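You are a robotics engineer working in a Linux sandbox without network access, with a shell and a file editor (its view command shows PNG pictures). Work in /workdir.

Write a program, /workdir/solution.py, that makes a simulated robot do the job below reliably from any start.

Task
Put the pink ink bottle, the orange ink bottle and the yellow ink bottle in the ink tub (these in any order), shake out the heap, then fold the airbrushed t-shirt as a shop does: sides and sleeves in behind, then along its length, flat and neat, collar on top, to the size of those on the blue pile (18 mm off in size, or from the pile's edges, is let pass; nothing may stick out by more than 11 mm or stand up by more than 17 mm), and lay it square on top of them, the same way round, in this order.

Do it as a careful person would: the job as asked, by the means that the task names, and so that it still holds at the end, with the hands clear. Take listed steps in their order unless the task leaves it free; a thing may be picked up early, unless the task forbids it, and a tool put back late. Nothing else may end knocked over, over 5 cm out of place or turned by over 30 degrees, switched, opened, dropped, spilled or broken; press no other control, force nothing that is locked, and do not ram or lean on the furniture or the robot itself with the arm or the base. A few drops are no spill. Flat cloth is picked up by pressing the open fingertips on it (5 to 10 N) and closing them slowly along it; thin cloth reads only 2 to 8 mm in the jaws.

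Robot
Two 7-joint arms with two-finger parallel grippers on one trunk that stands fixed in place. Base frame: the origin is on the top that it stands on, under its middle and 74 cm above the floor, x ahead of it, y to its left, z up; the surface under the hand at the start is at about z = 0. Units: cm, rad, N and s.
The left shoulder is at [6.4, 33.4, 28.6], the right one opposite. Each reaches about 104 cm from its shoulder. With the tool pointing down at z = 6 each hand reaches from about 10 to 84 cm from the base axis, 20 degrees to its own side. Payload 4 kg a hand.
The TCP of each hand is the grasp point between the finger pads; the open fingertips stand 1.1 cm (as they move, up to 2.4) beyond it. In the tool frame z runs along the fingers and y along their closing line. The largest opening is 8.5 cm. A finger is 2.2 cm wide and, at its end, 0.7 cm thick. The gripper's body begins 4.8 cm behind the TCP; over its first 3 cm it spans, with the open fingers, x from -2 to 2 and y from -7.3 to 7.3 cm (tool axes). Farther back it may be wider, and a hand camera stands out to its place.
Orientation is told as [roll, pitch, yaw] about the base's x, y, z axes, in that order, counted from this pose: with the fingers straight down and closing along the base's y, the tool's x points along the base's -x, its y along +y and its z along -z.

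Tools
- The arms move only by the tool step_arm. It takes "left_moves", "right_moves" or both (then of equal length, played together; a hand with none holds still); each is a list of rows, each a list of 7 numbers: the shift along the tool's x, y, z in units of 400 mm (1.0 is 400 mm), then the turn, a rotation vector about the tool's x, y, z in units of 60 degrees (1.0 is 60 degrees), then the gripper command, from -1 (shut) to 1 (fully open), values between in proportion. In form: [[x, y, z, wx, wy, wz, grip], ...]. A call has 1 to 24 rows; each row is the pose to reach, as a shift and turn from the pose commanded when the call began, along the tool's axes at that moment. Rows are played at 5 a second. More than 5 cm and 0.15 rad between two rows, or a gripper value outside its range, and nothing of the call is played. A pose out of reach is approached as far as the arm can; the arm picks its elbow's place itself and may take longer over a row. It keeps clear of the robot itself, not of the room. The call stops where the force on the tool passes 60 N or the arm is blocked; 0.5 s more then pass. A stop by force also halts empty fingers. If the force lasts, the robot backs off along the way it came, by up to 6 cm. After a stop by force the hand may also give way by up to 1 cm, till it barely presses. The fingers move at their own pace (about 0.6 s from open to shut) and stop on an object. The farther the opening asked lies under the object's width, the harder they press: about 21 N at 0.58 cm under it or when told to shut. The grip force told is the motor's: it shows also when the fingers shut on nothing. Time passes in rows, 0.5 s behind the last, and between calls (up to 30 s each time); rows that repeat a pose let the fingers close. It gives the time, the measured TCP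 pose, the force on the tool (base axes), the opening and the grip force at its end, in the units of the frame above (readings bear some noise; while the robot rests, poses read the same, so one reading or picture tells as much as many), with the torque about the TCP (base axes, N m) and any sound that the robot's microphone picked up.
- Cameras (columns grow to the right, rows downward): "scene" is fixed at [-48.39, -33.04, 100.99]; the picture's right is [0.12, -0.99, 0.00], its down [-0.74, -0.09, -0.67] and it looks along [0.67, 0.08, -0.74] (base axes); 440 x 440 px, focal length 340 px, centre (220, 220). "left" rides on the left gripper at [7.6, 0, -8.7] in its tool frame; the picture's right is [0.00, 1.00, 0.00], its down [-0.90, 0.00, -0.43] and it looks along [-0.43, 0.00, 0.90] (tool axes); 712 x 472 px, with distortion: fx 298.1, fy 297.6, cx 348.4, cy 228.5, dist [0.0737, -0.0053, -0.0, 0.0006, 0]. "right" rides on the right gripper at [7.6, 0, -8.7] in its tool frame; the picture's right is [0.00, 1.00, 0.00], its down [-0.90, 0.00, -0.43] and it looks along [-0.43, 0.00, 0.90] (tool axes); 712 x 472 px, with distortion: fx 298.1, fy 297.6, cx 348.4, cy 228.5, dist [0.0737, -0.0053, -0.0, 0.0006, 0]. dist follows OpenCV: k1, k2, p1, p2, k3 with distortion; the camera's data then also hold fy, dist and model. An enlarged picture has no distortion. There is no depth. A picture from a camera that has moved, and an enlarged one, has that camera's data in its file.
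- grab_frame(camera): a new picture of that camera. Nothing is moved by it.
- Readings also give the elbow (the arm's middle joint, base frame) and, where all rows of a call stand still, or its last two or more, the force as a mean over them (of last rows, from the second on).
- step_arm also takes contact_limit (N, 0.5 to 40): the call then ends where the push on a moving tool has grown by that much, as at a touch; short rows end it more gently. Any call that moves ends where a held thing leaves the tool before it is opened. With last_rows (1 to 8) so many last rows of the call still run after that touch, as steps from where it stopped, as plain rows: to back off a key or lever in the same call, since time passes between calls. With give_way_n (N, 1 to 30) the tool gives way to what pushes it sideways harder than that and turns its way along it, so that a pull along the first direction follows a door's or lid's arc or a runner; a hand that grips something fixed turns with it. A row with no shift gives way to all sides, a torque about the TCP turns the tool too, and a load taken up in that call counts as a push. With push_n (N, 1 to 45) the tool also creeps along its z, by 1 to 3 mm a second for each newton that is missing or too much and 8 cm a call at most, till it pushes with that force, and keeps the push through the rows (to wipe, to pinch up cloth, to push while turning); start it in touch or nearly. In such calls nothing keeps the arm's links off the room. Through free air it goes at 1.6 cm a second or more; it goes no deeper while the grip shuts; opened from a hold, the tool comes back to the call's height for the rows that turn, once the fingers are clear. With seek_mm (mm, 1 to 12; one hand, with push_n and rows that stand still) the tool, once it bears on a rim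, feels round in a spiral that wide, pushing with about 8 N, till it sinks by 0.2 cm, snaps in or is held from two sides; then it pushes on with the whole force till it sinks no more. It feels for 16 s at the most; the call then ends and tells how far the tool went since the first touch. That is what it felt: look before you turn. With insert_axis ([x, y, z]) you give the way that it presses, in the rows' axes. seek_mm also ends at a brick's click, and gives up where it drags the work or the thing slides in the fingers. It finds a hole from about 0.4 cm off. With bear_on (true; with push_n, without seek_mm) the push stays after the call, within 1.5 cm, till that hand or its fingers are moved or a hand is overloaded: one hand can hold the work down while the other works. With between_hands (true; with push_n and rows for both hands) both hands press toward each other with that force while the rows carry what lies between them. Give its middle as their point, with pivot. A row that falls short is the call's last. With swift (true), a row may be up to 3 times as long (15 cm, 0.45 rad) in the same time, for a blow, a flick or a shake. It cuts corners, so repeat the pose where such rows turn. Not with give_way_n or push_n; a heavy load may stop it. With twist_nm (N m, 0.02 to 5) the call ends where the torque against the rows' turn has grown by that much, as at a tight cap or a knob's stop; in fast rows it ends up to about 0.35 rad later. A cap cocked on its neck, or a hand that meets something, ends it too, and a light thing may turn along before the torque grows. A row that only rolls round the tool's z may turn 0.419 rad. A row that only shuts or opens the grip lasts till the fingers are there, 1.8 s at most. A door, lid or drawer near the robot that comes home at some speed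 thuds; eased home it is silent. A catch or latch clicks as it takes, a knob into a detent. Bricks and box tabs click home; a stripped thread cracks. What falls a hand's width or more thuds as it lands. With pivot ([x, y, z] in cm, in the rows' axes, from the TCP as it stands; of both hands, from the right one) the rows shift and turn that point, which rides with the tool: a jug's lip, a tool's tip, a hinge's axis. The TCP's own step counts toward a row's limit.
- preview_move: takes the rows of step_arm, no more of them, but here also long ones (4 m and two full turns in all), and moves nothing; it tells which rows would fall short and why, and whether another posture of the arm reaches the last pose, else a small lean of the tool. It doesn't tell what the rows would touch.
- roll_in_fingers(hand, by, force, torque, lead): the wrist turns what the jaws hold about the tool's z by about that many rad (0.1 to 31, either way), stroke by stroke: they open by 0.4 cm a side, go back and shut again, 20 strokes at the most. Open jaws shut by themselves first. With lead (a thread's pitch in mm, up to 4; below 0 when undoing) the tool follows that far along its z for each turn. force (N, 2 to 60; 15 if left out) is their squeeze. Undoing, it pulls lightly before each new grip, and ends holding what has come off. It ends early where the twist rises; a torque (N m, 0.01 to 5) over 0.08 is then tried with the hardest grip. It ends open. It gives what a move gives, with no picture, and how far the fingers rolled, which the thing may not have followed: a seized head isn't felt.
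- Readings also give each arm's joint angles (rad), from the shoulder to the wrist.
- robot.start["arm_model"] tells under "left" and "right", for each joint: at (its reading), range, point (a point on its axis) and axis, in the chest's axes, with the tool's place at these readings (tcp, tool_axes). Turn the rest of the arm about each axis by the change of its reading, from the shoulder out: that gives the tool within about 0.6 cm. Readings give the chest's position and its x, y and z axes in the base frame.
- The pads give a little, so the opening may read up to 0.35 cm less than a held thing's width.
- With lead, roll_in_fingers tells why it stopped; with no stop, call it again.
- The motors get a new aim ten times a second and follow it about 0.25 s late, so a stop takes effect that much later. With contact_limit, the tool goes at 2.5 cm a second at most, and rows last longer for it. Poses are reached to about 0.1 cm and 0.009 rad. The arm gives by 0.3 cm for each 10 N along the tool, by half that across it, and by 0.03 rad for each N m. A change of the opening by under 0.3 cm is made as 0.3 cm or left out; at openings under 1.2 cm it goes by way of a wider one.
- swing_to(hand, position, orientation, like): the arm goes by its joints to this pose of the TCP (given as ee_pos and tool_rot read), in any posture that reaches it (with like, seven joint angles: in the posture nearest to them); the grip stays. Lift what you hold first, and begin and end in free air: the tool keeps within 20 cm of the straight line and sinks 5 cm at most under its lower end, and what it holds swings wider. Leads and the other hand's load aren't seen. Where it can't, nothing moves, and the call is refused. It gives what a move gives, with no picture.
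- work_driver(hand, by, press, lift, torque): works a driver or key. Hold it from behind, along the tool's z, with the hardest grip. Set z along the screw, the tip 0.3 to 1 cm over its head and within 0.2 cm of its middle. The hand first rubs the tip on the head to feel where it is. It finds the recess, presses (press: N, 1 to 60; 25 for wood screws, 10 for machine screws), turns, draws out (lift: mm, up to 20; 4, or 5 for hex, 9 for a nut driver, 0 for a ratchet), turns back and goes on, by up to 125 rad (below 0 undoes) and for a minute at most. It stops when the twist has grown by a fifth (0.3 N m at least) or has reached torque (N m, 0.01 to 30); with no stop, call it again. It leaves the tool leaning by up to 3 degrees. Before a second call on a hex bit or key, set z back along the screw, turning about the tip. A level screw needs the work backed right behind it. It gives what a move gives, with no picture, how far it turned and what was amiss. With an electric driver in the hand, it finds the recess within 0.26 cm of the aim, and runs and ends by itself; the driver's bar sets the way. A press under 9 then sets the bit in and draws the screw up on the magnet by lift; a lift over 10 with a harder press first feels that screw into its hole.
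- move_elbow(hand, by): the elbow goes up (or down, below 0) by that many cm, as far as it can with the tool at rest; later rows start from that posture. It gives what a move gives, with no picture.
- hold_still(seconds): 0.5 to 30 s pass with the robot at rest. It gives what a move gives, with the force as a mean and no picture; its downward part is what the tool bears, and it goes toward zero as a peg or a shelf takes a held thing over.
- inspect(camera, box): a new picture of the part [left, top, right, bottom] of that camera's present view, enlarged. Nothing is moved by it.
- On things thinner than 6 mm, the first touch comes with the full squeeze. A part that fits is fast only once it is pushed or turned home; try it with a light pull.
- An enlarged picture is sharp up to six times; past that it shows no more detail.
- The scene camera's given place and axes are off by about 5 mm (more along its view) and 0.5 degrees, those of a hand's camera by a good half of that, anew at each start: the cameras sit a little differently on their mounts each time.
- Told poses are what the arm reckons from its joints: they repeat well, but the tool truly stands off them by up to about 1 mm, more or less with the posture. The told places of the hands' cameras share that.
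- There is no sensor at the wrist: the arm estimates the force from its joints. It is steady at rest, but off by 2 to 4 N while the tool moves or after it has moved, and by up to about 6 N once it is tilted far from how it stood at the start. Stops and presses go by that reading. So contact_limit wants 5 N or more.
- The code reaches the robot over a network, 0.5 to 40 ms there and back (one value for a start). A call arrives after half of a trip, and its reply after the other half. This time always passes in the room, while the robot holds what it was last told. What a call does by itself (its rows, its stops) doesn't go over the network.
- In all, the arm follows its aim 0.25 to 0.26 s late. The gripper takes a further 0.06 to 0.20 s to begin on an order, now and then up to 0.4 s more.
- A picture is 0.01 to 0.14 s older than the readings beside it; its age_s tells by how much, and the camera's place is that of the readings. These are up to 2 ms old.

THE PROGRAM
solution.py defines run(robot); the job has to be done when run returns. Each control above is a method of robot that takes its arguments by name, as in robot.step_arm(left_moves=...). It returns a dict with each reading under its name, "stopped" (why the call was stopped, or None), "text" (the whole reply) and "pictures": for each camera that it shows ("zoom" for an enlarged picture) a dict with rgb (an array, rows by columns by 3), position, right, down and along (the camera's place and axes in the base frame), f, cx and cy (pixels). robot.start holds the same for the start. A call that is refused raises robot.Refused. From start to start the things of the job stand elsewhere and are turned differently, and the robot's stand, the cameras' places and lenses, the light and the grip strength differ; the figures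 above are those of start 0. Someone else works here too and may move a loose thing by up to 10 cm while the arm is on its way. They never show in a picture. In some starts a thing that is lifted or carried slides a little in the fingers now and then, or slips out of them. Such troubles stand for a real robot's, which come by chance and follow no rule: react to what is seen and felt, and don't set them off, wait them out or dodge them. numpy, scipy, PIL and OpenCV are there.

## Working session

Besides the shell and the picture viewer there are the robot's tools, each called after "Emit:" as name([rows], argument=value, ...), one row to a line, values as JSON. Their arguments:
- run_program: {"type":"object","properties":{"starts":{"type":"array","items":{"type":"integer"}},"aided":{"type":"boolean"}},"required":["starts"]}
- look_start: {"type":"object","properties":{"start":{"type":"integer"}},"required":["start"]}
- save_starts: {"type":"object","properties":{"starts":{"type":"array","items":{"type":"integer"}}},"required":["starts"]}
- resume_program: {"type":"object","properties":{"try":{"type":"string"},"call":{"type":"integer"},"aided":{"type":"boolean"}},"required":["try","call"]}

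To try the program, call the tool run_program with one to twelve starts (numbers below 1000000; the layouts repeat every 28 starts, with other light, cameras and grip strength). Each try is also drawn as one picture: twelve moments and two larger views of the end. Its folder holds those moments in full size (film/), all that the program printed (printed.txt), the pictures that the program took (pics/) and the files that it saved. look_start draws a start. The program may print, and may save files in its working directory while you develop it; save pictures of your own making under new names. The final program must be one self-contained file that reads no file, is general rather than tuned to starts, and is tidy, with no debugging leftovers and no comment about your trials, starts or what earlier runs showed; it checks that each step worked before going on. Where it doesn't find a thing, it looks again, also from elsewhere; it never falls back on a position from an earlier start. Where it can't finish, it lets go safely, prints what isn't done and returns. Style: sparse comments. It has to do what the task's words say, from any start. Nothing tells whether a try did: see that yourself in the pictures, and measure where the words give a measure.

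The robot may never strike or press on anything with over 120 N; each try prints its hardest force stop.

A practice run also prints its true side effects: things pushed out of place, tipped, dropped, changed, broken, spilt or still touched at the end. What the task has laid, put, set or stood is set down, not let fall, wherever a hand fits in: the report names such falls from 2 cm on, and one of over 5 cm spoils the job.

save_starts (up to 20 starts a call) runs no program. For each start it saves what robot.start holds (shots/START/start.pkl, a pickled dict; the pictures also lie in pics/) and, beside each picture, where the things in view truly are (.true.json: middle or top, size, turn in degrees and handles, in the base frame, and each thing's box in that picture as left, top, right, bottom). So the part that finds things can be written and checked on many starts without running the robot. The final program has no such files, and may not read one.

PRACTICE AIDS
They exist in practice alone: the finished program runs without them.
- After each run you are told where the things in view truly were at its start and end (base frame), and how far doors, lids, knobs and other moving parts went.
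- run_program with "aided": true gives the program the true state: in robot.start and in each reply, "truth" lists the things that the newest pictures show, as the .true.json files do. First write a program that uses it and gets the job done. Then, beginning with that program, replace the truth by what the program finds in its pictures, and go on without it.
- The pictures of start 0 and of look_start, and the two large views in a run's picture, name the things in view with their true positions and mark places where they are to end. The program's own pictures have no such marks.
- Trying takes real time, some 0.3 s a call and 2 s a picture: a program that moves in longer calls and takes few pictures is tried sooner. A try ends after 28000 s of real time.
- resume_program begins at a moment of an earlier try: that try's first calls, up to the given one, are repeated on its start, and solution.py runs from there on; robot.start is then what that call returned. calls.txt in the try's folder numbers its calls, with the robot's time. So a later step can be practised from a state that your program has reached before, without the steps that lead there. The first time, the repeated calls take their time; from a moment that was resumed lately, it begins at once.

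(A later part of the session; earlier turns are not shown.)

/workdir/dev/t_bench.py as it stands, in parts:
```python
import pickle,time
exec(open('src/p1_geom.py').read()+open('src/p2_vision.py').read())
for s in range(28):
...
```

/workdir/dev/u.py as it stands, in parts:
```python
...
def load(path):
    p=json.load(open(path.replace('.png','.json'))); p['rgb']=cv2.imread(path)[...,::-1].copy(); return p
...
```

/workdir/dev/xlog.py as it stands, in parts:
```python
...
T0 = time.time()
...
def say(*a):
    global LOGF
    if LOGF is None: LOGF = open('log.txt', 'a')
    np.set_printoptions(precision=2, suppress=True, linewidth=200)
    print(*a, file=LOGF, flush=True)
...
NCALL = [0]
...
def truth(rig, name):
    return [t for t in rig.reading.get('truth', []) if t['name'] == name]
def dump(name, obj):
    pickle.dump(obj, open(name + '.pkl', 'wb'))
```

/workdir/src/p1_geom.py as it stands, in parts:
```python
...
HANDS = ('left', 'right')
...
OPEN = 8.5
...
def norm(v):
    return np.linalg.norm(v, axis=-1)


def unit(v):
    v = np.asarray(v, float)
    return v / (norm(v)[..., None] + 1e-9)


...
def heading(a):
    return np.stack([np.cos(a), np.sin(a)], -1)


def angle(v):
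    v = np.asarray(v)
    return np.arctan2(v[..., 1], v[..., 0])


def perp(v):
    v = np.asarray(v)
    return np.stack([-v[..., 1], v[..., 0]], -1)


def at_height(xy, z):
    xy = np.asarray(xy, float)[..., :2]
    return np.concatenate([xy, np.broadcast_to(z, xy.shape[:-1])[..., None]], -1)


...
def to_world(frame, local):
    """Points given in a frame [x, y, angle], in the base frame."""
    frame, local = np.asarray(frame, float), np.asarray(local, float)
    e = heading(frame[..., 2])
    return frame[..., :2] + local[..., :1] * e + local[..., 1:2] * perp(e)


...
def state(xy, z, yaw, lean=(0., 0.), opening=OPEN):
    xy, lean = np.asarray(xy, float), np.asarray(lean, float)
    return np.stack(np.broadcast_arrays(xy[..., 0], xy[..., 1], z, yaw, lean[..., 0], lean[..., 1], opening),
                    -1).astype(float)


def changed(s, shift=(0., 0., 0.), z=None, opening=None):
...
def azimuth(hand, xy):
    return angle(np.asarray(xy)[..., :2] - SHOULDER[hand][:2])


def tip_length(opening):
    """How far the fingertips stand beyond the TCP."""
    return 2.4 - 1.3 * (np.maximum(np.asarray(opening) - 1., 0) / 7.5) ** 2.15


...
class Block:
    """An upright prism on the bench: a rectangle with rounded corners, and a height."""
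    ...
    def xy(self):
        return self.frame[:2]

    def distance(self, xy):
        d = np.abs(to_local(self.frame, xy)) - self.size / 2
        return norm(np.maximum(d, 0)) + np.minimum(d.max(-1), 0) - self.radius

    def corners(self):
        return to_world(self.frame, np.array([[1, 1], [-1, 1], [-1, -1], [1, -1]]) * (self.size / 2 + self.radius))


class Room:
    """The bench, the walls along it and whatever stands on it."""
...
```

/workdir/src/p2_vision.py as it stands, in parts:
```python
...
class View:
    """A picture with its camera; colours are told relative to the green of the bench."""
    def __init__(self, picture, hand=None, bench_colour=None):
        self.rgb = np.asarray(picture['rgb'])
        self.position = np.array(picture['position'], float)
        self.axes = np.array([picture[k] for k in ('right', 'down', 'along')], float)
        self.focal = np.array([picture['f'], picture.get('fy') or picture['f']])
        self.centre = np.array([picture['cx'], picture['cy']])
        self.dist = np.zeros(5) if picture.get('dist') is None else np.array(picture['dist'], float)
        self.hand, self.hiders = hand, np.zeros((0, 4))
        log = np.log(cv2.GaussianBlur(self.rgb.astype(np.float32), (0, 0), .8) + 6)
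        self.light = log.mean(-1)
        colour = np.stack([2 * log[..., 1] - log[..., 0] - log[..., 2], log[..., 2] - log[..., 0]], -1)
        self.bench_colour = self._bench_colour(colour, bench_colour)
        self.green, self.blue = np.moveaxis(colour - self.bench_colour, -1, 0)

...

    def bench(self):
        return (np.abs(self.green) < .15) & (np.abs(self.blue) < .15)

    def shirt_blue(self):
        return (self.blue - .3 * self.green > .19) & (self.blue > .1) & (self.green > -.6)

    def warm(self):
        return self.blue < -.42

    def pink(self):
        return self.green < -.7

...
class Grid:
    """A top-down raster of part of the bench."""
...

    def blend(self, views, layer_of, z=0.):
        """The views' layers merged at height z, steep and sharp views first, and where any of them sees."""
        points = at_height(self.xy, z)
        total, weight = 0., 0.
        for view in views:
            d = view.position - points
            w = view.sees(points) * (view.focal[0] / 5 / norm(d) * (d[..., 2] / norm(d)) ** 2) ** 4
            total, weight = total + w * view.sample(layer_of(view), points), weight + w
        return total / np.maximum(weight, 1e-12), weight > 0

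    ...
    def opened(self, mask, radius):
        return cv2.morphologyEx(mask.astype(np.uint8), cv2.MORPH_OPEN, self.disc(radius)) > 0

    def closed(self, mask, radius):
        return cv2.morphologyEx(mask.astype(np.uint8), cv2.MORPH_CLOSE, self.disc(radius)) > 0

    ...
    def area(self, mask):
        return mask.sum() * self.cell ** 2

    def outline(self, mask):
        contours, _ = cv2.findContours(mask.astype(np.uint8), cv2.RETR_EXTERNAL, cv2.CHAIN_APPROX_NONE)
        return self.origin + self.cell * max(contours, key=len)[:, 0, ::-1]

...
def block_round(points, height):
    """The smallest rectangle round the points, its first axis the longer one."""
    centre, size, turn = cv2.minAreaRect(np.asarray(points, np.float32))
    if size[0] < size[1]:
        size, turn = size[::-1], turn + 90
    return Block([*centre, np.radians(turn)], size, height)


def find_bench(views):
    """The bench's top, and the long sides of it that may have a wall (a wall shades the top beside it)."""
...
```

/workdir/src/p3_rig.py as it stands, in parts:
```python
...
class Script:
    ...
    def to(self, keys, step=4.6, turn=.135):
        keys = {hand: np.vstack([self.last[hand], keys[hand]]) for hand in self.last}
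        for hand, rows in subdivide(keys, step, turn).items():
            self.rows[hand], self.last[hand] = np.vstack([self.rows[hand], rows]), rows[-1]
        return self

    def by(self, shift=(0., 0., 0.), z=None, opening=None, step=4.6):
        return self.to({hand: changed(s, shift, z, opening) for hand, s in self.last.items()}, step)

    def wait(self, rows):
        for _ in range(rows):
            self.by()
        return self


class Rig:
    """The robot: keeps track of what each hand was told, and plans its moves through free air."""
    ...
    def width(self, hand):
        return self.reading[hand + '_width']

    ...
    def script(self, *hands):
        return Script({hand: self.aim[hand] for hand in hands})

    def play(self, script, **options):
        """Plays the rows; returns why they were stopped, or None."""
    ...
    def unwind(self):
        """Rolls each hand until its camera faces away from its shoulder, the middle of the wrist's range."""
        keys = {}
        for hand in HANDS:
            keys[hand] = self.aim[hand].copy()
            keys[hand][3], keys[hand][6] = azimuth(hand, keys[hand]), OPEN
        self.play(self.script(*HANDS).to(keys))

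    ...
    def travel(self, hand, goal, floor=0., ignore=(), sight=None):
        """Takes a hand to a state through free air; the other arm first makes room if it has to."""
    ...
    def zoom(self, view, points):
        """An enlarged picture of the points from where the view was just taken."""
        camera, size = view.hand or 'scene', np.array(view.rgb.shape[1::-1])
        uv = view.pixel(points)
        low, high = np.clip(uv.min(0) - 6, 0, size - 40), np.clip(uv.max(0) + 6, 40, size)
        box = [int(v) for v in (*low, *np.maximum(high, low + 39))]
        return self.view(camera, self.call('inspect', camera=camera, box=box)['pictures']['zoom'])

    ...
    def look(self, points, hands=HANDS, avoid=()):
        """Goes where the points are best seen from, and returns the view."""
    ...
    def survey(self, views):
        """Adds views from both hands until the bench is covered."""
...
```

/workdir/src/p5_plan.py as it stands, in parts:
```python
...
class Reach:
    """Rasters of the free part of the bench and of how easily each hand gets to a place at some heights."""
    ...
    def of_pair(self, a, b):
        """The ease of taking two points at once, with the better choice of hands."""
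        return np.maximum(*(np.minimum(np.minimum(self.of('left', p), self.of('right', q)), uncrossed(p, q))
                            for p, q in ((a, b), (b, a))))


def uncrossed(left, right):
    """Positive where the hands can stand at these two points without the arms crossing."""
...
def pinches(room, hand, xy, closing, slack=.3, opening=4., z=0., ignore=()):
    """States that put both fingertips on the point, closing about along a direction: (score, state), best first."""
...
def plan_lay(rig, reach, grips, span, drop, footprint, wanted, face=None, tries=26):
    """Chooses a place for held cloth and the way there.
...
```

```bash
cd /workdir; cat src/p5_plan.py dev/t_plan.py dev/xlog.py dev/u.py
```

```text
# ---------------------------------------------------------------- planning what the hands do with cloth

class Reach:
    """Rasters of the free part of the bench and of how easily each hand gets to a place at some heights."""
    HEIGHTS = (3., 30., 55., 72.)

    def __init__(self, room):
        self.room, self.grid = room, Grid(room.bench.corners(), 18, 3.)
        self.ease = {}
        near = room.bench.distance(self.grid.xy) < 18
        for hand in HANDS:
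            az = azimuth(hand, self.grid.xy[near])
            for z in self.HEIGHTS:
                leans = np.arange(-.3, .76, .15) if z < 10 else np.arange(0, 1.6, .25)
                options = state(self.grid.xy[near], z, az, leans[:, None, None] * heading(az), 4.)
                ease = np.minimum(room.margin(hand, options), 8.) - (z < 10) * 7 * np.abs(leans)[:, None]
                self.ease[hand, z] = np.full(near.shape, -30.)
                self.ease[hand, z][near] = ease.max(0)

    def of(self, hand, xy, z=3.):
        level = min(self.HEIGHTS, key=lambda height: abs(height - z))
        return self.grid.sample(self.ease[hand, level], xy, -30.)

    def of_pair(self, a, b):
        """The ease of taking two points at once, with the better choice of hands."""
        return np.maximum(*(np.minimum(np.minimum(self.of('left', p), self.of('right', q)), uncrossed(p, q))
                            for p, q in ((a, b), (b, a))))


def uncrossed(left, right):
    """Positive where the hands can stand at these two points without the arms crossing."""
    left, right = np.asarray(left)[..., :2], np.asarray(right)[..., :2]
    gaps = []
    for hand, own, foreign in (('left', left, right), ('right', right, left)):
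        arm = own - SHOULDER[hand][:2]
        t = np.clip(((foreign - SHOULDER[hand][:2]) * arm).sum(-1) / (arm ** 2).sum(-1), 0, 1)
        side = (unit(perp(arm)) * (foreign - own)).sum(-1) * (1 if hand == 'right' else -1)
        gaps.append(norm(SHOULDER[hand][:2] + t[..., None] * arm - foreign) * np.where((side < 0) & (t < 1), -1, 1))
    return np.minimum(*gaps) - 12


def pinches(room, hand, xy, closing, slack=.3, opening=4., z=0., ignore=()):
    """States that put both fingertips on the point, closing about along a direction: (score, state), best first."""
    found = []
    for flip in (0., np.pi):
        turn, lean = product(np.linspace(-slack, slack, 7), np.arange(-.75, .76, .075)).T
        az = azimuth(hand, xy)
        yaw = az + wrap(closing + np.pi / 2 + flip - az) + turn
        leans = lean[:, None] * heading(yaw)
        tip = tip_length(opening)
        options = state(xy - tip * np.sinc(lean / np.pi)[:, None] * leans,
                        z + tip * np.cos(lean) + .9 * np.abs(np.sin(lean)), yaw, leans, opening)
        margin = np.minimum(room.margin(hand, options, ignore=ignore), room.margin(hand, changed(options, (0, 0, 9))))
        score = np.minimum(margin, 6) + 3 * np.minimum(margin - 1, 0) - 7 * np.abs(lean) - 2.5 * np.abs(turn) - .5 * np.abs(yaw - az)
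        best = score.argmax()
        if margin[best] > 0:
            found.append((score[best], options[best]))
    return sorted(found, key=lambda option: -option[0])


def lay_keys(starts, frame, span, drop, via=None, turn=0.):
    """Key states that lift held cloth, carry it and draw it down onto the bench; the hands end at the frame.

    Also returns the index of the key at which the cloth hangs ready over the place."""
    hands = list(starts)
    here = np.mean([s[:2] for s in starts.values()], 0)
    d, carry = heading(frame[2]), min(drop + 12., 78.)
    first = frame[:2] - (drop + 3) * d
    via = (here + first) / 2 if via is None else via
    middle = [(*here, starts[hands[0]][2]), (*here, 9.), (*here, .45 * carry)]
    for t in (.15, .35, .55, .78, 1.):
        middle.append((*((1 - t) ** 2 * here + 2 * t * (1 - t) * via + t * t * first), carry * (.85 if t < .2 else 1)))
    ready = len(middle) - 1
    for back, z in ((drop + 1, drop + 2), (.72 * drop, .8 * drop + 2), (.42 * drop, .5 * drop + 2), (.14 * drop, .17 * drop + 2.5), (0, 3.3)):
        middle.append((*(frame[:2] - back * d), z))
    middle, share = np.array(middle), np.r_[0, 0, 0, .15, .35, .55, .78, np.ones(len(middle) - 7)]
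    keys = {}
    for hand in hands:
        k = np.repeat(starts[hand][None], len(middle), 0)
        k[:, :3], k[:, 6] = middle, 0.
        if len(hands) == 1:
            k[2:, 3] = azimuth(hand, k[2:]) + np.linspace(1, .3, len(k) - 2) * (k[0, 3] - azimuth(hand, k[0]))
        else:
            offset = starts[hand][:2] - here
            radius = np.r_[norm(offset), norm(offset), np.full(len(k) - 2, span / 2)]
            k[:, :2] += radius[:, None] * heading(angle(offset) + share * turn)
            k[:, 3] += share * turn
        keys[hand] = k
    return keys, ready


def cloth_clear(room, keys, drop):
    """The gap between cloth that hangs from the hands and the tall parts of the robot, or the bench's edge."""
    ends = [k[2:, :2] for k in keys.values()]
    line = np.linspace(ends[0], ends[-1], 7)
    line = np.linspace(line[:, :-1], line[:, 1:], 3)
    tall = np.min([room.things[name].distance(line) for name in (*HANDS, 'mast')], 0)
    return min(tall.min() - 6, room.wall_gap(line).min() - 4, 10 - room.bench.distance(line).max())


def plan_lay(rig, reach, grips, span, drop, footprint, wanted, face=None, tries=26):
    """Chooses a place for held cloth and the way there.

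    grips: options (score, {hand: pinch state}). footprint: the laid cloth, with x along the hands' last move and the
    origin between them. wanted(frames): how good each place is for what follows. face(hands): +1 if the left hand
    has to end at +y, -1 if at -y, None if either will do."""
    room = rig.room
    grid = reach.grid
    frames = np.concatenate([at_height(grid.xy[room.free(grid.xy) > 1], a) for a in np.arange(24) * np.pi / 12 + room.bench.frame[2]])
    fine = Grid(room.bench.corners(), 12, 1.)
    space = fine.sample(room.free(fine.xy), to_world(frames[:, None], footprint), -20.).min(1)
    keep = space > min(-1., space.max() - 3)
    frames, space = frames[keep], space[keep]
    base = np.minimum(space, 4) + 2 * np.minimum(space - 1, 0) + wanted(frames)
    options = []
    for grip_score, starts in grips:
        sides = (0,) if len(starts) == 1 else (1, -1) if face is None else (face(starts),)
        for side in sides:
            ends = {hand: to_world(frames, [0, side * span / 2 * (1 if hand == 'left' else -1)]) for hand in starts}
            back = heading(frames[:, 2])
            ease = np.min([reach.of(hand, xy - share * drop * back, z) for hand, xy in ends.items()
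                           for share, z in ((0, 3), (.5, .5 * drop), (1, drop + 10))], 0)
            turn = np.zeros(len(frames))
            if side:
                ease = np.min([ease] + [uncrossed(ends['left'] - s * back, ends['right'] - s * back) for s in (0, drop)], 0)
                turn = wrap(angle(ends['left'] - ends['right']) - np.pi / 2) - wrap(angle(starts['left'][:2] - starts['right'][:2]) - np.pi / 2)
                for hand in starts:
                    ease = np.minimum(ease, 10 * (2.6 - np.abs(starts[hand][3] + turn - azimuth(hand, ends[hand]))))
            here = np.mean([s[:2] for s in starts.values()], 0)
            score = grip_score + base + np.minimum(ease, 5) + 2 * np.minimum(ease - 2, 0) - .7 * np.abs(turn)
            score -= .025 * norm(frames[:, :2] - drop * back - here)
            for _ in range(6):
                i = score.argmax()
                options.append((score[i], starts, frames[i], turn[i]))
                score[(norm(frames[:, :2] - frames[i, :2]) < 7) & (np.abs(wrap(frames[:, 2] - frames[i, 2])) < .3)] = -1e3
    best = None
    for score, starts, frame, turn in sorted(options, key=lambda option: -option[0])[:tries]:
        if best and best[0] > score - .5:
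            break
        halfway = (np.mean([s[:2] for s in starts.values()], 0) + frame[:2] - drop * heading(frame[2])) / 2
        pivot = np.mean([SHOULDER[hand][:2] for hand in starts], 0)
        for bulge in (0, 18, 36):
            keys, ready = lay_keys(starts, frame, span, drop, halfway + bulge * unit(halfway - pivot), turn)
            clear = cloth_clear(room, keys, drop)
            if clear < -4:
                continue
            for hand in keys:
                done = OTHER[hand] if hand == list(keys)[-1] and len(keys) > 1 else None
                keys[hand] = fit_leans(room, hand, keys[hand], (0, 1), keys.get(done))[0]
            margin = rig.margin(subdivide(keys), alone=len(keys) == 1).min()
            total = score + 1.5 * min(margin - 2, 0) + min(clear, 0)
            if margin > -.3 and (best is None or total > best[0]):
                best = total, starts, keys, ready, frame
            if margin > 2 and clear > 0:
                break
    if best is None:
        raise Failed('no place to lay the shirt')
    return best

import pickle,time,json,sys
exec(''.join(open(f'src/{f}.py').read() for f in ('p1_geom','p2_vision','p3_rig','p5_plan')))
np.set_printoptions(precision=1,suppress=True,linewidth=200)
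def setup(s):
    st=pickle.load(open(f'shots/{s}/start.pkl','rb'))
    class R: start=st
    rig=Rig(R)
    V=[rig.view(c,st['pictures'][c]) for c in ('scene','left','right')]
    b,w=find_bench(V)
    T={x['name']:x for x in json.load(open(f'shots/{s}/pics/000_scene.true.json'))['things']}
    heap=np.array(T['airbrushed t-shirt']['centre'][:2])
    l=heading(b.frame[2]); l=l*np.sign((heap-b.xy)@l); n=perp(heading(b.frame[2]))*w[0]
    o=b.xy+l*b.size[0]/2+n*b.size[1]/2
    W=lambda a,bb:o-a*l-bb*n
    b=Block([*W(82,40),b.frame[2]],[164,80],0)
    rig.room=room=Room(b,w); rig.tab=lambda p:np.stack([(o-np.asarray(p)[...,:2])@l,(o-np.asarray(p)[...,:2])@n],-1); rig.W=W
    t=T.get('ink tub inside',{'top':W(93,55),'yaw':90})
    room.things['tub']=Block([*t['top'][:2],np.radians(t['yaw'])],[15,13],10.4)
    p=T.get('folded t-shirt',{'centre':W(17,55),'yaw':np.degrees(b.frame[2])})
    room.things['pile']=Block([*p['centre'][:2],np.radians(p['yaw'])],[22.5,25.5],4.3)
    room.things['cloth']=Block([*W(82.5,17),angle(l)+(0.7)*1],[10,4],5.4,7.5)
    rig.truth=T; rig.heap=heap
    return rig
if __name__=='__main__':
  for s in [0,8,17,3,20,2,24,14]:
    rig=setup(s); t=time.time(); reach=Reach(rig.room); t1=time.time()-t
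    h='left' if rig.heap[1]>0 else 'right'
    grips=[(sc,{h:p}) for sc,p in pinches(rig.room,h,rig.heap,0,1.5)]
    foot=np.array([[x,y*w] for x,w in ((2,3),(-12,7),(-25,10),(-38,11),(-50,10),(-64,4)) for y in (-1,0,1)])
    t=time.time()
    sc,starts,keys,ready,fr=plan_lay(rig,reach,grips,0,64,foot,lambda F:np.minimum(reach.of_pair(F[:,:2],to_world(F,[-62,0])),5))
    print(s,round(t1,1),round(time.time()-t,1),'single',round(sc,1),rig.tab(fr),rig.tab(to_world(fr,[-64,0])),len(subdivide(keys)[h]))
    def two(a,b,ca,cb):
        G=[]
        for (p,cp),(q,cq) in (((a,ca),(b,cb)),((b,cb),(a,ca))):
            if uncrossed(p,q)>-3:
                G+=[(min(s1,s2)+.3*(s1+s2),{'left':x,'right':y}) for s1,x in pinches(rig.room,'left',p,cp,1.5) for s2,y in pinches(rig.room,'right',q,cq,1.5)]
        return G
    G=two(fr[:2],to_world(fr,[-61,0]),fr[2],fr[2])
    foot=np.array([[0,-32],[0,0],[0,32],[2,15],[2,-15],[-18,-20],[-18,20],[-18,0],[-36,-9],[-36,9]])
    t=time.time()
    try:
        sc,starts,keys,ready,fr=plan_lay(rig,reach,G,61,38,foot,lambda F:np.minimum(np.minimum(reach.of_pair(to_world(F,[0,30]),to_world(F,[-35,-7])),reach.of_pair(to_world(F,[0,-30]),to_world(F,[-35,7]))),5))
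        print('   diag',round(time.time()-t,1),round(sc,1),[rig.tab(to_world(fr,p)) for p in ([0,32],[0,-32],[-36,0])],len(subdivide(keys)[h]))
        G=two(to_world(fr,[0,30]),to_world(fr,[-35,-7]),fr[2],fr[2])
        foot=np.array([[0,-27],[0,27],[3,0],[-12,-25],[-12,25],[-25,-18],[-25,18],[-25,0],[-46,-18],[-46,18],[-46,0],[-35,-18],[-35,18]])
        for face in (1,-1):
          t=time.time()
          try:
            sc,starts,keys,ready,f2=plan_lay(rig,reach,G,52,46,foot,lambda F:0*F[:,0],lambda s:face)
            print('   flat',face,round(time.time()-t,1),round(sc,1),[rig.tab(to_world(f2,p)) for p in ([0,27],[0,-27],[-46,0])],len(subdivide(keys)[h]))
          except Failed as e: print('   flat',face,e)
    except Failed as e: print('   ',e)

import time, json, pickle, traceback, sys
T0 = time.time()
LOGF = None
def say(*a):
    global LOGF
    if LOGF is None: LOGF = open('log.txt', 'a')
    np.set_printoptions(precision=2, suppress=True, linewidth=200)
    print(*a, file=LOGF, flush=True)
_call = Rig.call
NCALL = [0]
def _logged(self, tool, **a):
    r = _call(self, tool, **a); NCALL[0] += 1; l = self.reading
    n = max([len(v) for k, v in a.items() if k.endswith('_moves')] + [0])
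    o = {k: v for k, v in a.items() if not k.endswith('_moves') and k not in ('like', 'orientation', 'position')}
    hs = [h for h in HANDS if h + '_moves' in a or a.get('hand') == h]
    say(f"[{NCALL[0]} t={l['t']:.1f} R={time.time()-T0:.0f}] {tool[:4]} {n or ''} {o or ''}", *[f"|{h[0]} {l[h+'_ee_pos']} F{l[h+'_force']} w{l[h+'_width']}" for h in hs], ('STOP ' + r['stopped'][:110]) if r.get('stopped') else '')
    return r
Rig.call = _logged
def truth(rig, name):
    return [t for t in rig.reading.get('truth', []) if t['name'] == name]
def dump(name, obj):
    pickle.dump(obj, open(name + '.pkl', 'wb'))
import cv2, numpy as np, json, pickle
def project(p,P):
    d=np.asarray(P,float)-np.array(p['position'])
    z=d@np.array(p['along']); z=np.where(z>1e-3,z,np.nan)
    x=d@np.array(p['right'])/z; y=d@np.array(p['down'])/z
    if 'dist' in p and p['dist'] is not None:
        k1,k2,p1,p2,k3=p['dist']; r2=x*x+y*y
        bad=r2>3
        g=1+k1*r2+k2*r2**2+k3*r2**3
        x,y=x*g+2*p1*x*y+p2*(r2+2*x*x), y*g+p1*(r2+2*y*y)+2*p2*x*y
        x=np.where(bad,np.nan,x)
    return np.stack([p['f']*x+p['cx'],p.get('fy',p['f'])*y+p['cy']],-1)
def load(path):
    p=json.load(open(path.replace('.png','.json'))); p['rgb']=cv2.imread(path)[...,::-1].copy(); return p
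def ortho(p,x0,x1,y0,y1,s,z=0):
    # image: up = +x, left = +y
    xs=x1-(np.arange(int((x1-x0)*s))+.5)/s; ys=y1-(np.arange(int((y1-y0)*s))+.5)/s
    X,Y=np.meshgrid(xs,ys,indexing='ij')
    uv=np.nan_to_num(project(p,np.stack([X,Y,np.full_like(X,z)],-1)),nan=-99).astype(np.float32)
    return cv2.remap(p['rgb'],uv[...,0],uv[...,1],cv2.INTER_LINEAR)
def grid(im,x0,x1,y0,y1,s,step=20):
    for x in range(int(np.ceil(x0/step))*step,int(x1)+1,step):
        r=int((x1-x)*s); cv2.line(im,(0,r),(im.shape[1],r),(255,255,255),1); cv2.putText(im,str(x),(0,r-2),0,.4,(255,255,0),1)
    for y in range(int(np.ceil(y0/step))*step,int(y1)+1,step):
        c=int((y1-y)*s); cv2.line(im,(c,0),(c,im.shape[0]),(255,255,255),1); cv2.putText(im,str(y),(c+2,10),0,.4,(255,255,0),1)
    return im
```

```bash
cd /workdir; ls runs runs/004_start0 runs/004_start0/pics runs/004_start0/film; cat runs/004_start0/printed.txt | cut -c1-600 | head -30; cat shots/0/pics/000_scene.true.json | head -c 3500; cat dev/e2.py
```

```text
runs:
003_start0
004_start0
004_start1
004_start10
004_start13
004_start14
004_start17
004_start2
004_start20
004_start3
004_start5
004_start7
004_start9

runs/004_start0:
calls.txt
film
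film.png
pics
printed.txt
solution.py

runs/004_start0/film:
00_0s.png
01_8s.png
02_8s.png
03_16s.png
04_16s.png
05_21s.png
06_21s.png
07_29s.png
08_29s.png
09_29s.png
10_29s.png
11_29s.png

runs/004_start0/pics:
000_left.json
000_left.png
000_right.json
000_right.png
000_scene.json
000_scene.png
003_left.json
003_left.png
006_right.json
006_right.png
008_right.json
008_right.png
009_zoom.json
009_zoom.png
016_scene.json
016_scene.png
begin 18:25:13
/workdir/runs/004_start0 2 (0.400390625, 0.0830078125, 0.02685546875)
[1 t=7.8 real=10] swing left stop=None | l [45.95, -2.04, 44.96] F[-0.9, 0.3, -2.0] w8.53 g0.1 | r [41.4, -46.87, 28.28] F[-0.3, 0.6, 0.0] w8.53 g0.1
[ 0.72  0.24 -0.    1.2  -0.    1.3   0.  ] [0.738, 0.236, 0.024, 1.208, -0.002, 1.297, 0.0]
[2 t=7.8 real=11] pic left stop=None | l [45.95, -2.04, 44.96] F[-0.9, 0.3, -2.0] w8.53 g0.1 | r [41.4, -46.87, 28.28] F[-0.3, 0.6, 0.0] w8.53 g0.1
[3 t=16.0 real=28] swing right stop=None | l [45.96, -2.04, 44.95] F[-0.9, 0.1, -1.9] w8.53 g0.1 | r [41.44, -46.89, 44.98] F[-0.1, -0.1, -0.2] w8.53 g0.1
[-0.37 -0.13 -0.    1.6   0.    1.27 -0.  ] [-0.353, -0.127, 0.024, 1.599, 0.0, 1.269, 0.005]
[4 t=16.0 real=31] pic right stop=None | l [45.96, -2.04, 44.95] F[-0.9, 0.1, -1.9] w8.53 g0.1 | r [41.44, -46.89, 44.98] F[-0.1, -0.1, -0.2] w8.53 g0.1
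[5 t=18.9 real=38] go right stop=None | l [45.96, -2.04, 44.94] F[-0.6, 0.4, -1.9] w8.53 g0.0 | r [44.99, -74.88, 28.12] F[0.8, 1.1, 0.1] w8.53 g0.2
[-0.82  0.41 -0.    1.48  0.    0.9  -0.  ] [-0.637, 0.412, 0.278, 1.494, -0.164, 0.902, 0.131]
[6 t=18.9 real=40] pic right stop=None | l [45.96, -2.04, 44.94] F[-0.6, 0.4, -1.9] w8.53 g0.0 | r [44.99, -74.88, 28.12] F[0.8, 1.1, 0.1] w8.53 g0.2
[7 t=18.9 real=42] zoom right stop=None | l [45.96, -2.04, 44.94] F[-0.6, 0.4, -1.9] w8.53 g0.0 | r [44.99, -74.88, 28.12] F[0.8, 1.1, 0.1] w8.53 g0.2
[8 t=21.4 real=47] go right stop=None | l [45.96, -2.05, 44.94] F[-1.0, 0.1, -2.5] w8.53 g0.2 | r [49.0, -79.46, 11.1] F[-0.5, 0.9, -0.4] w8.53 g0.1
[9 t=22.3 real=57] go right stop=None | l [45.95, -2.04, 44.95] F[-0.8, 0.1, -2.3] w8.53 g0.2 | r [49.02, -79.46, 5.18] F[-0.6, 1.0, 3.0] w5.55 g0.1
[10 t=24.6 real=172] grip right stop=None | l [45.96, -2.04, 44.95] F[-0.6, 0.1, -2.2] w8.53 g0.2 | r [49.03, -79.42, 5.15] F[0.9, 1.1, 3.0] w1.25 g19.3
[11 t=28.5 real=304] go right stop=None | l [45.96, -2.04, 44.95] F[-0.8, 0.2, -2.2] w8.53 g0.0 | r [43.63, -73.51, 61.96] F[-0.6, -0.1, -1.4] w1.2 g18.5
[-0.82 -0.08 -0.    1.47  0.    0.65 -0.  ] [-0.52, -0.089, 0.267, 1.482, 0.079, 0.644, -0.058]
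[12 t=28.5 real=307] pic scene stop=None | l [45.96, -2.04, 44.95] F[-0.8, 0.2, -2.2] w8.53 g0.0 | r [43.63, -73.51, 61.96] F[-0.6, -0.1, -1.4] w1.2 g18.5
[{'name': 'airbrushed t-shirt', 'centre': [46.1, -77.5, 54.4], 'corners': [[40.0, -82.2, 40.6], [52.2, -85.1, 42.0], [53.6, -74.5, 57.3], [43.7, -70.2, 53.9]], 'top_z': 66.1, 'own_corners': [[52.5, -84.3, 39.8], [49.4, -78.9, 38.9], [46.6, -78.5, 48.4], [53.0, -78.6, 52.7]], 'lies_open': 0.1, 'neck': [49.2, -72.4, 48.8]}]
end 18:30:20
{"time_s": 0.0, "things": [{"name": "pink ink bottle", "centre": [2.4, -17.3, 5.0], "size": [3.6, 3.6, 9.9], "yaw": -85.0, "tilt": 0, "foot_top_z": [0.0, 9.9], "box": [182, 290, 194, 314]}, {"name": "ink tub inside", "top": [16.1, 0.3, 0.4], "size": [14.0, 12.0], "yaw": -78.0}, {"name": "orange ink bottle", "centre": [9.7, -15.6, 5.0], "size": [3.6, 3.6, 9.9], "yaw": -109.0, "tilt": 0, "foot_top_z": [0.0, 9.9], "box": [181, 269, 193, 292]}, {"name": "yellow ink bottle", "centre": [24.4, -16.6, 5.0], "size": [3.6, 3.6, 9.9], "yaw": -80.0, "tilt": 0, "foot_top_z": [0.0, 9.9], "box": [192, 234, 203, 257]}, {"name": "airbrushed t-shirt", "centre": [49.1, -79.4, 3.2], "corners": [[39.0, -76.9, 0.2], [44.3, -88.9, 3.3], [58.2, -86.6, 1.4], [48.7, -66.0, 0.6]], "top_z": 8.6, "own_corners": [[53.5, -83.7, 0.2], [48.9, -77.7, 0.1], [49.9, -68.2, 0.8], [55.6, -75.8, 1.3]], "lies_open": 0.19, "neck": [50.1, -67.3, 0.4], "box": [329, 198, 395, 238]}, {"name": "polishing cloth", "centre": [54.2, -10.0, 2.0], "corners": [[41.9, -13.8, 1.4], [45.2, -23.0, 0.1], [61.2, -14.0, 0.2], [56.6, 0.4, 0.6]], "top_z": 5.3, "own_corners": [[54.3, -11.1, 0.1], [58.7, -0.9, 0.1], [56.5, -2.0, 3.8], [45.2, -23.0, 0.1]], "lies_open": 0.29, "box": [170, 176, 221, 218]}]}DEADLINE=__DL__
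def run(robot):
    print('begin',time.strftime('%H:%M:%S'))
    import os; print(os.getcwd(),os.cpu_count(),os.getloadavg())
    if time.time()>DEADLINE: return
    b=Bot(robot)
    heap=np.array(truth(b,'airbrushed t-shirt')[0]['centre'])
    h='left' if heap[1]>0 else 'right'
    for k in HANDS:
        p=b.cmd[k][0].copy(); p[2]=45
        R=nat(k,p,0.4); q=ik(k,p,R); b.swing(k,p,R,q); print(np.round(q,2),b.last[k+'_joint angles'])
        b.pic(k)
    az=azim(h,heap); d=np.array([np.cos(az),np.sin(az),0])
    p=np.r_[heap[:2],28]-6*d
    b.go(h,p,nat(h,p,0.35)); print(np.round(ik(h,*b.cmd[h]),2),b.last[h+'_joint angles'])
    b.pic(h); b.zoom(h,[200,40,500,240])
    b.go(h,np.r_[heap[:2],11],nat(h,heap))
    b.go(h,np.r_[heap[:2],5.0],g=0.3,step=3)
    b.setgrip(h,-1)
    if time.time()>DEADLINE: return
    p=np.r_[heap[:2],62]-8*d
    b.go(h,p,nat(h,p,1.1)); print(np.round(ik(h,*b.cmd[h]),2),b.last[h+'_joint angles'])
    b.pic('scene'); print(truth(b,'airbrushed t-shirt'))
    print('end',time.strftime('%H:%M:%S'))
```

View /workdir/start0/pics/000_scene.png

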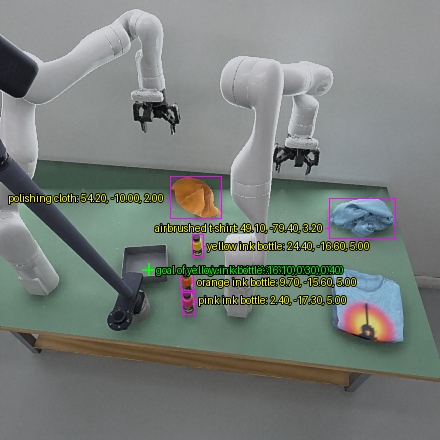

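```bash
cd /workdir; python - <<'E'
import re
p='src/p2_vision.py'; s=open(p).read()
s=s.replace("self.hand, self.hiders = hand, np.zeros((0, 4))","self.hand, self.hiders = hand, np.zeros((0, 4))")
s=s.replace('''    def bench(self):
        return (np.abs''','''    def behind(self, block, xy):
        """Whether the block stands on these points of the bench or hides them."""
        rise = np.linspace(0, block.height, 5 if block.height > 6 else 3) / self.position[2]
        return np.min([block.distance(xy + share * (self.position[:2] - xy)) for share in rise], 0) < .4

    def bench(self):
        return (np.abs''')
s=s.replace('''    def blend(self, views, layer_of, z=0.):''','''    def blend(self, views, layer_of, z=0., blocks=()):''')
s=s.replace('''            total, weight = total + w''','''            for block in blocks:
                w[view.behind(block, self.xy)] = 0
            total, weight = total + w''')
open(p,'w').write(s)
E
cat > dev/e3.py <<'E'

BOTTLE_HOLD = 7.
KNOWN = {}
def upd(rig):
    for t in rig.reading.get('truth', []): KNOWN[t['name']] = t
    return KNOWN

def holds(room, hand, xy, z, leans, opening, ignore=()):
    turn = np.arange(-2.6, 2.61, .13)
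    yaw = azimuth(hand, xy) + turn
    options = state(xy, z, yaw, leans[:, None, None] * heading(yaw), opening)
    margin = np.minimum(room.margin(hand, options, ignore=ignore), room.margin(hand, changed(options, (0, 0, 13))))
    score = np.minimum(margin, 4) + 3 * np.minimum(margin - 1, 0) - .3 * np.abs(turn)
    best = score.argmax(1)
    return score.max(1), options[np.arange(len(leans)), best]

def bottles(rig):
    room = rig.room
    names = [n for n in room.things if 'bottle' in n]
    spots = [[-3.4, -2.4], [3.4, -2.4], [0, 2.6]]
    leans = np.arange(-.75, .91, .15)
    while names:
        options = []
        for name in names:
            for hand in HANDS:
                a, take = holds(room, hand, room.things[name].xy, BOTTLE_HOLD, leans, 6., (name,))
                for k, spot in enumerate(spots):
                    b, put = holds(room, hand, to_world(room.things['tub'].frame, spot), BOTTLE_HOLD + .4, leans, 5., (name,))
                    score = a + b - 2 * np.abs(leans); i = score.argmax()
                    options.append((score[i], name, hand, k, take[i], put[i], a[i], b[i]))
        sc, name, hand, k, take, put, a, b = max(options, key=lambda o: o[0])
        say('BOTTLE', name, hand, round(a, 1), round(b, 1), take, put)
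        names.remove(name); spots.pop(k)
        rig.travel(hand, changed(take, (0, 0, 13), opening=OPEN), floor=18)
        rig.view(hand); upd(rig); take[:2] = KNOWN[name]['centre'][:2]; say('  now', KNOWN[name]['centre'], room.things[name].xy)
        rig.play(rig.script(hand).to({hand: [changed(take, (0, 0, 7)), take]}, 3.).by(opening=0.).wait(3))
        del room.things[name]
        rig.play(rig.script(hand).by((0, 0, 13.5)))
        rig.travel(hand, changed(put, (0, 0, 13), opening=0.), floor=20)
        rig.view(hand); rig.view('scene'); upd(rig); say('  held', KNOWN[name]['centre'], KNOWN[name]['tilt'], KNOWN.get('ink tub inside'))
        rig.play(rig.script(hand).by(z=put[2] + 2.5))
        rig.play(rig.script(hand).by(z=put[2] - .6, step=.4), contact_limit=6)
        rig.play(rig.script(hand).by(opening=5.).wait(2).by((0, 0, 13)).by(opening=OPEN).wait(2))
        rig.view(hand); upd(rig); say('  put', KNOWN[name]['centre'], KNOWN[name]['tilt'], put[:2])
        room.things[name] = Block([*put[:2], 0], [0, 0], 10.3, 1.8)

def see_shirt(rig, points, tag):
    for hand in HANDS: rig.aim[hand][6] = rig.aim[hand][6]
    v = rig.look(at_height(points, 0.))
    t = truth(rig, 'airbrushed t-shirt')
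    z = rig.zoom(v, at_height(Grid(points, 8, 8.).xy.reshape(-1, 2), 0.))
    sc = rig.view('scene')
    t = t or truth(rig, 'airbrushed t-shirt')
    grid = Grid(points, 30, .3)
    blocks = [b for n, b in rig.room.things.items() if n not in HANDS and n != 'mast']
    cloth, seen = grid.blend([v, sc], lambda w: w.shirt_blue() | w.warm() | w.pink(), .5, blocks)
    blue = grid.blend([v, sc], View.shirt_blue, .5, blocks)[0] > .5
    cloth = grid.opened(grid.closed((cloth > .5) & (rig.room.bench.distance(grid.xy) < 2), .6), .6)
    parts = sorted(grid.parts(cloth, 30), key=lambda m: -(m & blue).sum())
    mask = ndimage.binary_fill_holes(parts[0])
    rgb = np.stack([grid.blend([v], lambda w: w.rgb[..., c], .5)[0] for c in range(3)], -1).astype(np.uint8)
    o = ((grid.outline(mask) - grid.origin) / grid.cell).round().astype(int)
    rgb[o[::3, 0], o[::3, 1]] = (255, 0, 0)
    if t:
        for k, p in enumerate(t[0]['own_corners'] + [t[0]['neck']]):
            i = ((np.array(p[:2]) - grid.origin) / grid.cell).astype(int)
            cv2.circle(rgb, (int(i[1]), int(i[0])), 3, [(0, 0, 0), (0, 0, 0), (255, 255, 0), (255, 255, 0), (255, 0, 255)][k], -1)
    cv2.imwrite(f'o_{tag}.png', rgb[::-1, ::-1, ::-1])
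    say('SEEN', tag, 'area', round(grid.area(mask)), t and {k: t[0][k] for k in ('own_corners', 'neck', 'lies_open', 'top_z')})
    dump('s_' + tag, dict(origin=grid.origin, mask=mask, truth=t, call=NCALL[0]))
    return grid, mask, t and t[0]

def inward(grid, mask, tip, inset):
    near = grid.xy[mask & (norm(grid.xy - tip) < 7)]
    d = unit(near.mean(0) - tip)
    return tip + inset * d, angle(d)

def pinch(rig, starts, V):
    for hand, s in starts.items():
        rig.travel(hand, changed(s, (0, 0, 9)))
    rig.play(rig.script(*starts).to({h: changed(s, (0, 0, .6)) for h, s in starts.items()}, 3.5))
    o = next(iter(starts.values()))[6]
    if V['mode'] == 'push':
        rig.play(rig.script(*starts).wait(4), push_n=7)
        sc = rig.script(*starts)
        for w in np.linspace(o, 0, 8)[1:]: sc.by(opening=w)
        rig.play(sc.wait(2), push_n=7)
    else:
        rig.play(rig.script(*starts).to({h: changed(s, (0, 0, -V['d'])) for h, s in starts.items()}, .5).wait(1))
        sc = rig.script(*starts)
        for w in np.linspace(o, 0, 8)[1:]:
            sc.to({h: changed(s, (0, 0, tip_length(w) - tip_length(o) - V['d']), opening=w) for h, s in starts.items()})
        rig.play(sc.wait(2))
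    rig.play(rig.script(*starts).by((0, 0, 4)))
    return min(rig.width(h) for h in starts)

def lay(rig, keys, ready, shake):
    hands = list(keys)
    stop = rig.play(rig.script(*hands).to({h: k[1:ready + 1] for h, k in keys.items()}))
    if shake:
        sc = rig.script(*hands)
        for _ in range(2):
            sc.by((0, 0, -9), step=14).wait(1).by((0, 0, 9), step=14).wait(1)
        rig.play(sc, swift=True)
    rig.view('scene'); t = truth(rig, 'airbrushed t-shirt'); say('HANG', t and {k: t[0][k] for k in ('own_corners', 'neck', 'corners')})
    rig.play(rig.script(*hands).to({h: k[ready + 1:] for h, k in keys.items()}))
    rig.play(rig.script(*hands).by(opening=5.).wait(2).by((0, 0, 9)).by(opening=OPEN))

def two(rig, a, b, V):
    G = []
    for (p, cp), (q, cq) in ((a, b), (b, a)):
        if uncrossed(p, q) > -6:
            G += [(min(s1, s2) + .3 * (s1 + s2), {'left': x, 'right': y}) for s1, x in pinches(rig.room, 'left', p, cp + V['dir'], V['slack'], V['o'])
                  for s2, y in pinches(rig.room, 'right', q, cq + V['dir'], V['slack'], V['o'])]
    return G

VARIANTS = [dict(mode=m, d=d, o=o, heap=h, hold=k, dir=np.pi / 2, slack=.8) for m, d, o, h, k in [
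    ('push', 0, 4., 'neck', 'top'), ('pos', .15, 4., 'neck', 'hem'), ('push', 0, 6., 'far', 'hem'), ('pos', .15, 6., 'far', 'top'),
    ('pos', .0, 5., 'side', 'top'), ('push', 0, 5., 'side2', 'hem')]]
def run(robot):
    try:
        main(robot)
    except Exception:
        say(traceback.format_exc()); print(traceback.format_exc()[-300:])

def main(robot):
    import os
    k = int(os.getcwd().split('start')[-1]) if 'start' in os.getcwd() else 0
    V = VARIANTS[STARTS.index(k) % len(VARIANTS)]; say('VARIANT', V)
    rig = Rig(robot); upd(rig)
    views = [rig.view(c, robot.start['pictures'][c]) for c in ('scene', 'left', 'right')]
    rig.room = Room(*find_bench(views))
    rig.unwind()
    views += [rig.view(h) for h in HANDS]
    _v = rig.view
    def view(c, p=None):
        r = _v(c, p); upd(rig); return r
    rig.view = view
    upd(rig)
    rig.survey(views)
    bench, walls = find_bench(views); say('BENCH', bench.frame, bench.size, walls)
    rig.room = room = Room(bench, walls); rig.posts = {}
    say(json.dumps(KNOWN)); dump('known', KNOWN)
    t = KNOWN['ink tub inside']; room.things['tub'] = Block([*t['top'][:2], np.radians(t['yaw'])], [15, 13], 4.5)
    t = KNOWN['folded t-shirt']; room.things['pile'] = Block([*t['centre'][:2], np.radians(t['yaw'])], [22.5, 25.5], 4.3)
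    t = KNOWN['polishing cloth']; b = block_round(np.array(t['corners'])[:, :2], 5.4); room.things['cloth'] = Block(b.frame, b.size - 9, 5.4, 5.5)
    for n, t in KNOWN.items():
        if 'bottle' in n: room.things[n] = Block([*t['centre'][:2], 0], [0, 0], 9.9, 1.8)
    rig.look(at_height(room.things['pile'].corners(), 4.)); rig.zoom(rig.view('left' if room.things['pile'].xy[1] > 0 else 'right'), at_height(room.things['pile'].corners(), 4.))
    try: bottles(rig)
    except Failed as e: say('FAILED', e)
    reach = Reach(room); dump('room', dict(bench=(bench.frame, bench.size), walls=walls, things={n: (b.frame, b.size, b.height, b.radius) for n, b in room.things.items()}))
    grid, mask, t = see_shirt(rig, np.array(KNOWN['airbrushed t-shirt']['corners'])[:, :2], 'heap')
    c = np.array(t['centre'][:2]); d = unit(np.array(t['neck'][:2]) - c)
    d = {'neck': d, 'far': -d, 'side': perp(d), 'side2': -perp(d)}[V['heap']]
    o = grid.outline(mask); tip = o[((o - c) @ d).argmax()]
    LINE = np.array([[x, y * w] for x, w in ((2, 3), (-12, 7), (-25, 10), (-38, 11), (-50, 10), (-64, 4)) for y in (-1, 0, 1)])
    for n in range(3):
        p, a = inward(grid, mask, tip, 2.5)
        grips = [(sc, {h: s}) for h in HANDS for sc, s in pinches(room, h, p, a + V['dir'], V['slack'], V['o'])]
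        drop = 52 if n == 0 else 62
        sc, starts, keys, ready, fr = plan_lay(rig, reach, grips, 0, drop, LINE * [drop / 64, 1], lambda F: np.minimum(reach.of_pair(F[:, :2], to_world(F, [-drop, 0])), 5))
        say('PLAN', n, round(sc, 1), starts, fr)
        w = pinch(rig, starts, V)
        if w < .1:
            say('MISSED', w); rig.play(rig.script(*starts).by(opening=OPEN).by((0, 0, 8)))
            w = pinch(rig, starts, dict(V, mode='pos' if V['mode'] == 'push' else 'push', d=.3))
        lay(rig, keys, ready, n == 0)
        grid, mask, t = see_shirt(rig, to_world(fr, LINE), f'line{n}')
        o = grid.outline(mask); tip = o[norm(o - fr[:2]).argmax()]
        other = o[norm(o - tip).argmax()]; length = norm(other - tip); say('LENGTH', length)
        if n >= 1 or time.time() - T0 > LIMIT: break
    if time.time() - T0 > LIMIT: return
    a, b = inward(grid, mask, tip, 2.5), inward(grid, mask, other, 2.5)
    span = norm(a[0] - b[0])
    foot = np.array([[0, -span / 2 - 2], [0, 0], [0, span / 2 + 2], [2, 15], [2, -15], [-18, -18], [-18, 18], [-18, 0], [-34, -8], [-34, 8]])
    sc, starts, keys, ready, fr = plan_lay(rig, reach, two(rig, a, b, V), span, 38, foot, lambda F: np.minimum(np.minimum(reach.of_pair(to_world(F, [0, 30]), to_world(F, [-35, -7])), reach.of_pair(to_world(F, [0, -30]), to_world(F, [-35, 7]))), 5))
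    say('PLAN diag', round(sc, 1), starts, fr, span)
    pinch(rig, starts, V); lay(rig, keys, ready, True)
    grid, mask, t = see_shirt(rig, to_world(fr, foot), 'diag')
    if time.time() - T0 > LIMIT: return
    oc = np.array(t['own_corners'])[:, :2]
    for hold in (V['hold'], 'hem' if V['hold'] == 'top' else 'top'):
        pts = oc[2:] if hold == 'top' else oc[:2]
        a, b = (inward(grid, mask, p, 2.5) for p in pts)
        span = norm(a[0] - b[0])
        foot = np.array([[0, -span / 2], [0, span / 2], [2, 0], [-20, -15], [-20, 15], [-20, 0], [-38, -14], [-38, 14], [-38, 0]])
        try:
            sc, starts, keys, ready, fr = plan_lay(rig, reach, two(rig, a, b, dict(V, slack=1.4)), span, 47, foot, lambda F: 0 * F[:, 0]); break
        except Failed as e: say('NOPLAN', hold, e)
    else: return
    say('PLAN flat', hold, round(sc, 1), starts, fr, span)
    pinch(rig, starts, V); lay(rig, keys, ready, True)
    grid, mask, t = see_shirt(rig, to_world(fr, foot * [1.25, 1.5]), 'flat')
E
cat > dev/mk.sh <<'E'
#!/bin/bash
# usage: mk.sh "starts list" limit parts...
cd /workdir; S=$1; L=$2; shift; shift
cat "$@" > solution.py; echo "STARTS=[$S]; LIMIT=$L" >> solution.py; python -m py_compile solution.py && wc -l solution.py
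E
chmod +x dev/mk.sh
cat > dev/fake.py <<'E'
"""kinematic stand-in for catching Python errors"""
import pickle, json, sys, os, numpy as np, time
from scipy.spatial.transform import Rotation
class Refused(Exception): pass
class Fake:
    Refused = Refused
    def __init__(s, k):
        s.start = pickle.load(open(f'/workdir/shots/{k}/start.pkl', 'rb'))
        T = {}
        for c in ('scene', 'left', 'right'):
            for x in json.load(open(f'/workdir/shots/{k}/pics/000_{c}.true.json'))['things']: T[x['name']] = x
        s.start['truth'] = list(T.values())
        s.r = {a: b for a, b in s.start.items() if a != 'pictures'}; s.r['stopped'] = None
    def axes(s, h): return Rotation.from_euler('xyz', s.r[h + '_tool_rot']).as_matrix() * [-1, 1, -1]
    def step_arm(s, **a):
        for h in ('left', 'right'):
            if h + '_moves' in a:
                m = np.array(a[h + '_moves']); assert 1 <= len(m) <= 24
                k = 3 if a.get('swift') else 1
                R = Rotation.from_rotvec(np.vstack([[0, 0, 0], m[:, 3:6] * np.pi / 3]))
                d = np.linalg.norm(np.diff(np.vstack([[0, 0, 0], m[:, :3] * 40]), axis=0), axis=1).max(); t = (R[:-1].inv() * R[1:]).magnitude().max()
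                if d > 5 * k or t > .15 * k: raise Refused(f'row too long {d} {t}')
                A = s.axes(h)
                s.r[h + '_ee_pos'] = (np.array(s.r[h + '_ee_pos']) + A @ m[-1, :3] * 40).round(2).tolist()
                s.r[h + '_tool_rot'] = Rotation.from_matrix(A @ R[-1].as_matrix() * [-1, 1, -1]).as_euler('xyz').tolist()
                s.r[h + '_width'] = max(round((m[-1, 6] + 1) * 4.25, 2), .4); n = len(m)
        s.r['t'] += .2 * n + .5
        return dict(s.r)
    def hold_still(s, seconds): s.r['t'] += seconds; return dict(s.r)
    def grab_frame(s, camera): return dict(s.r, pictures={camera: s.start['pictures'][camera]})
    def inspect(s, camera, box): return dict(s.r, pictures={'zoom': s.start['pictures'][camera]})
if __name__ == '__main__':
    k = int(sys.argv[1]); d = f'/tmp/fake_start{k}'; os.makedirs(d, exist_ok=True); os.chdir(d)
    if os.path.exists('log.txt'): os.remove('log.txt')
    g = {}; exec(compile(open('/workdir/solution.py').read(), 'solution.py', 'exec'), g); g['run'](Fake(k))
E
dev/mk.sh "0,1,8,17,5,4,3,20,13,2,24,14" 3000 src/p1_geom.py src/p2_vision.py src/p3_rig.py src/p5_plan.py dev/xlog.py dev/e3.py
time python dev/fake.py 0; grep -v '^\[' /tmp/fake_start0/log.txt | cut -c1-260; tail -3 /tmp/fake_start0/log.txt | cut -c1-200
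```

```text
1083 solution.py
ast):
  File "solution.py", line 1010, in run
    main(robot)
    ~~~~^^^^^^^
  File "solution.py", line 1033, in main
    t = KNOWN['folded t-shirt']; room.things['pile'] = Block([*t['centre'][:2], np.radians(t['yaw'])], [22.5, 25.5], 4.3)
        ~~~~~^^^^^^^^^^^^^^^^^^
KeyError: 'folded t-shirt'

VARIANT {'mode': 'push', 'd': 0, 'o': 4.0, 'heap': 'neck', 'hold': 'top', 'dir': 1.5707963267948966, 'slack': 0.8}
BENCH [ 30.75 -15.75   1.57] [153.5  80.5] [-1]
{"pink ink bottle": {"name": "pink ink bottle", "centre": [2.4, -17.3, 5.0], "size": [3.6, 3.6, 9.9], "yaw": -85.0, "tilt": 0, "foot_top_z": [0.0, 9.9]}, "ink tub inside": {"name": "ink tub inside", "top": [16.1, 0.3, 0.4], "size": [14.0, 12.0], "yaw": -78.0},
Traceback (most recent call last):
  File "solution.py", line 1010, in run
    main(robot)
    ~~~~^^^^^^^
  File "solution.py", line 1033, in main
    t = KNOWN['folded t-shirt']; room.things['pile'] = Block([*t['centre'][:2], np.radians(t['yaw'])], [22.5, 25.5], 4.3)
        ~~~~~^^^^^^^^^^^^^^^^^^
KeyError: 'folded t-shirt'

        ~~~~~^^^^^^^^^^^^^^^^^^
KeyError: 'folded t-shirt'

real	0m10.104s
user	0m9.391s
sys	0m0.733s
```

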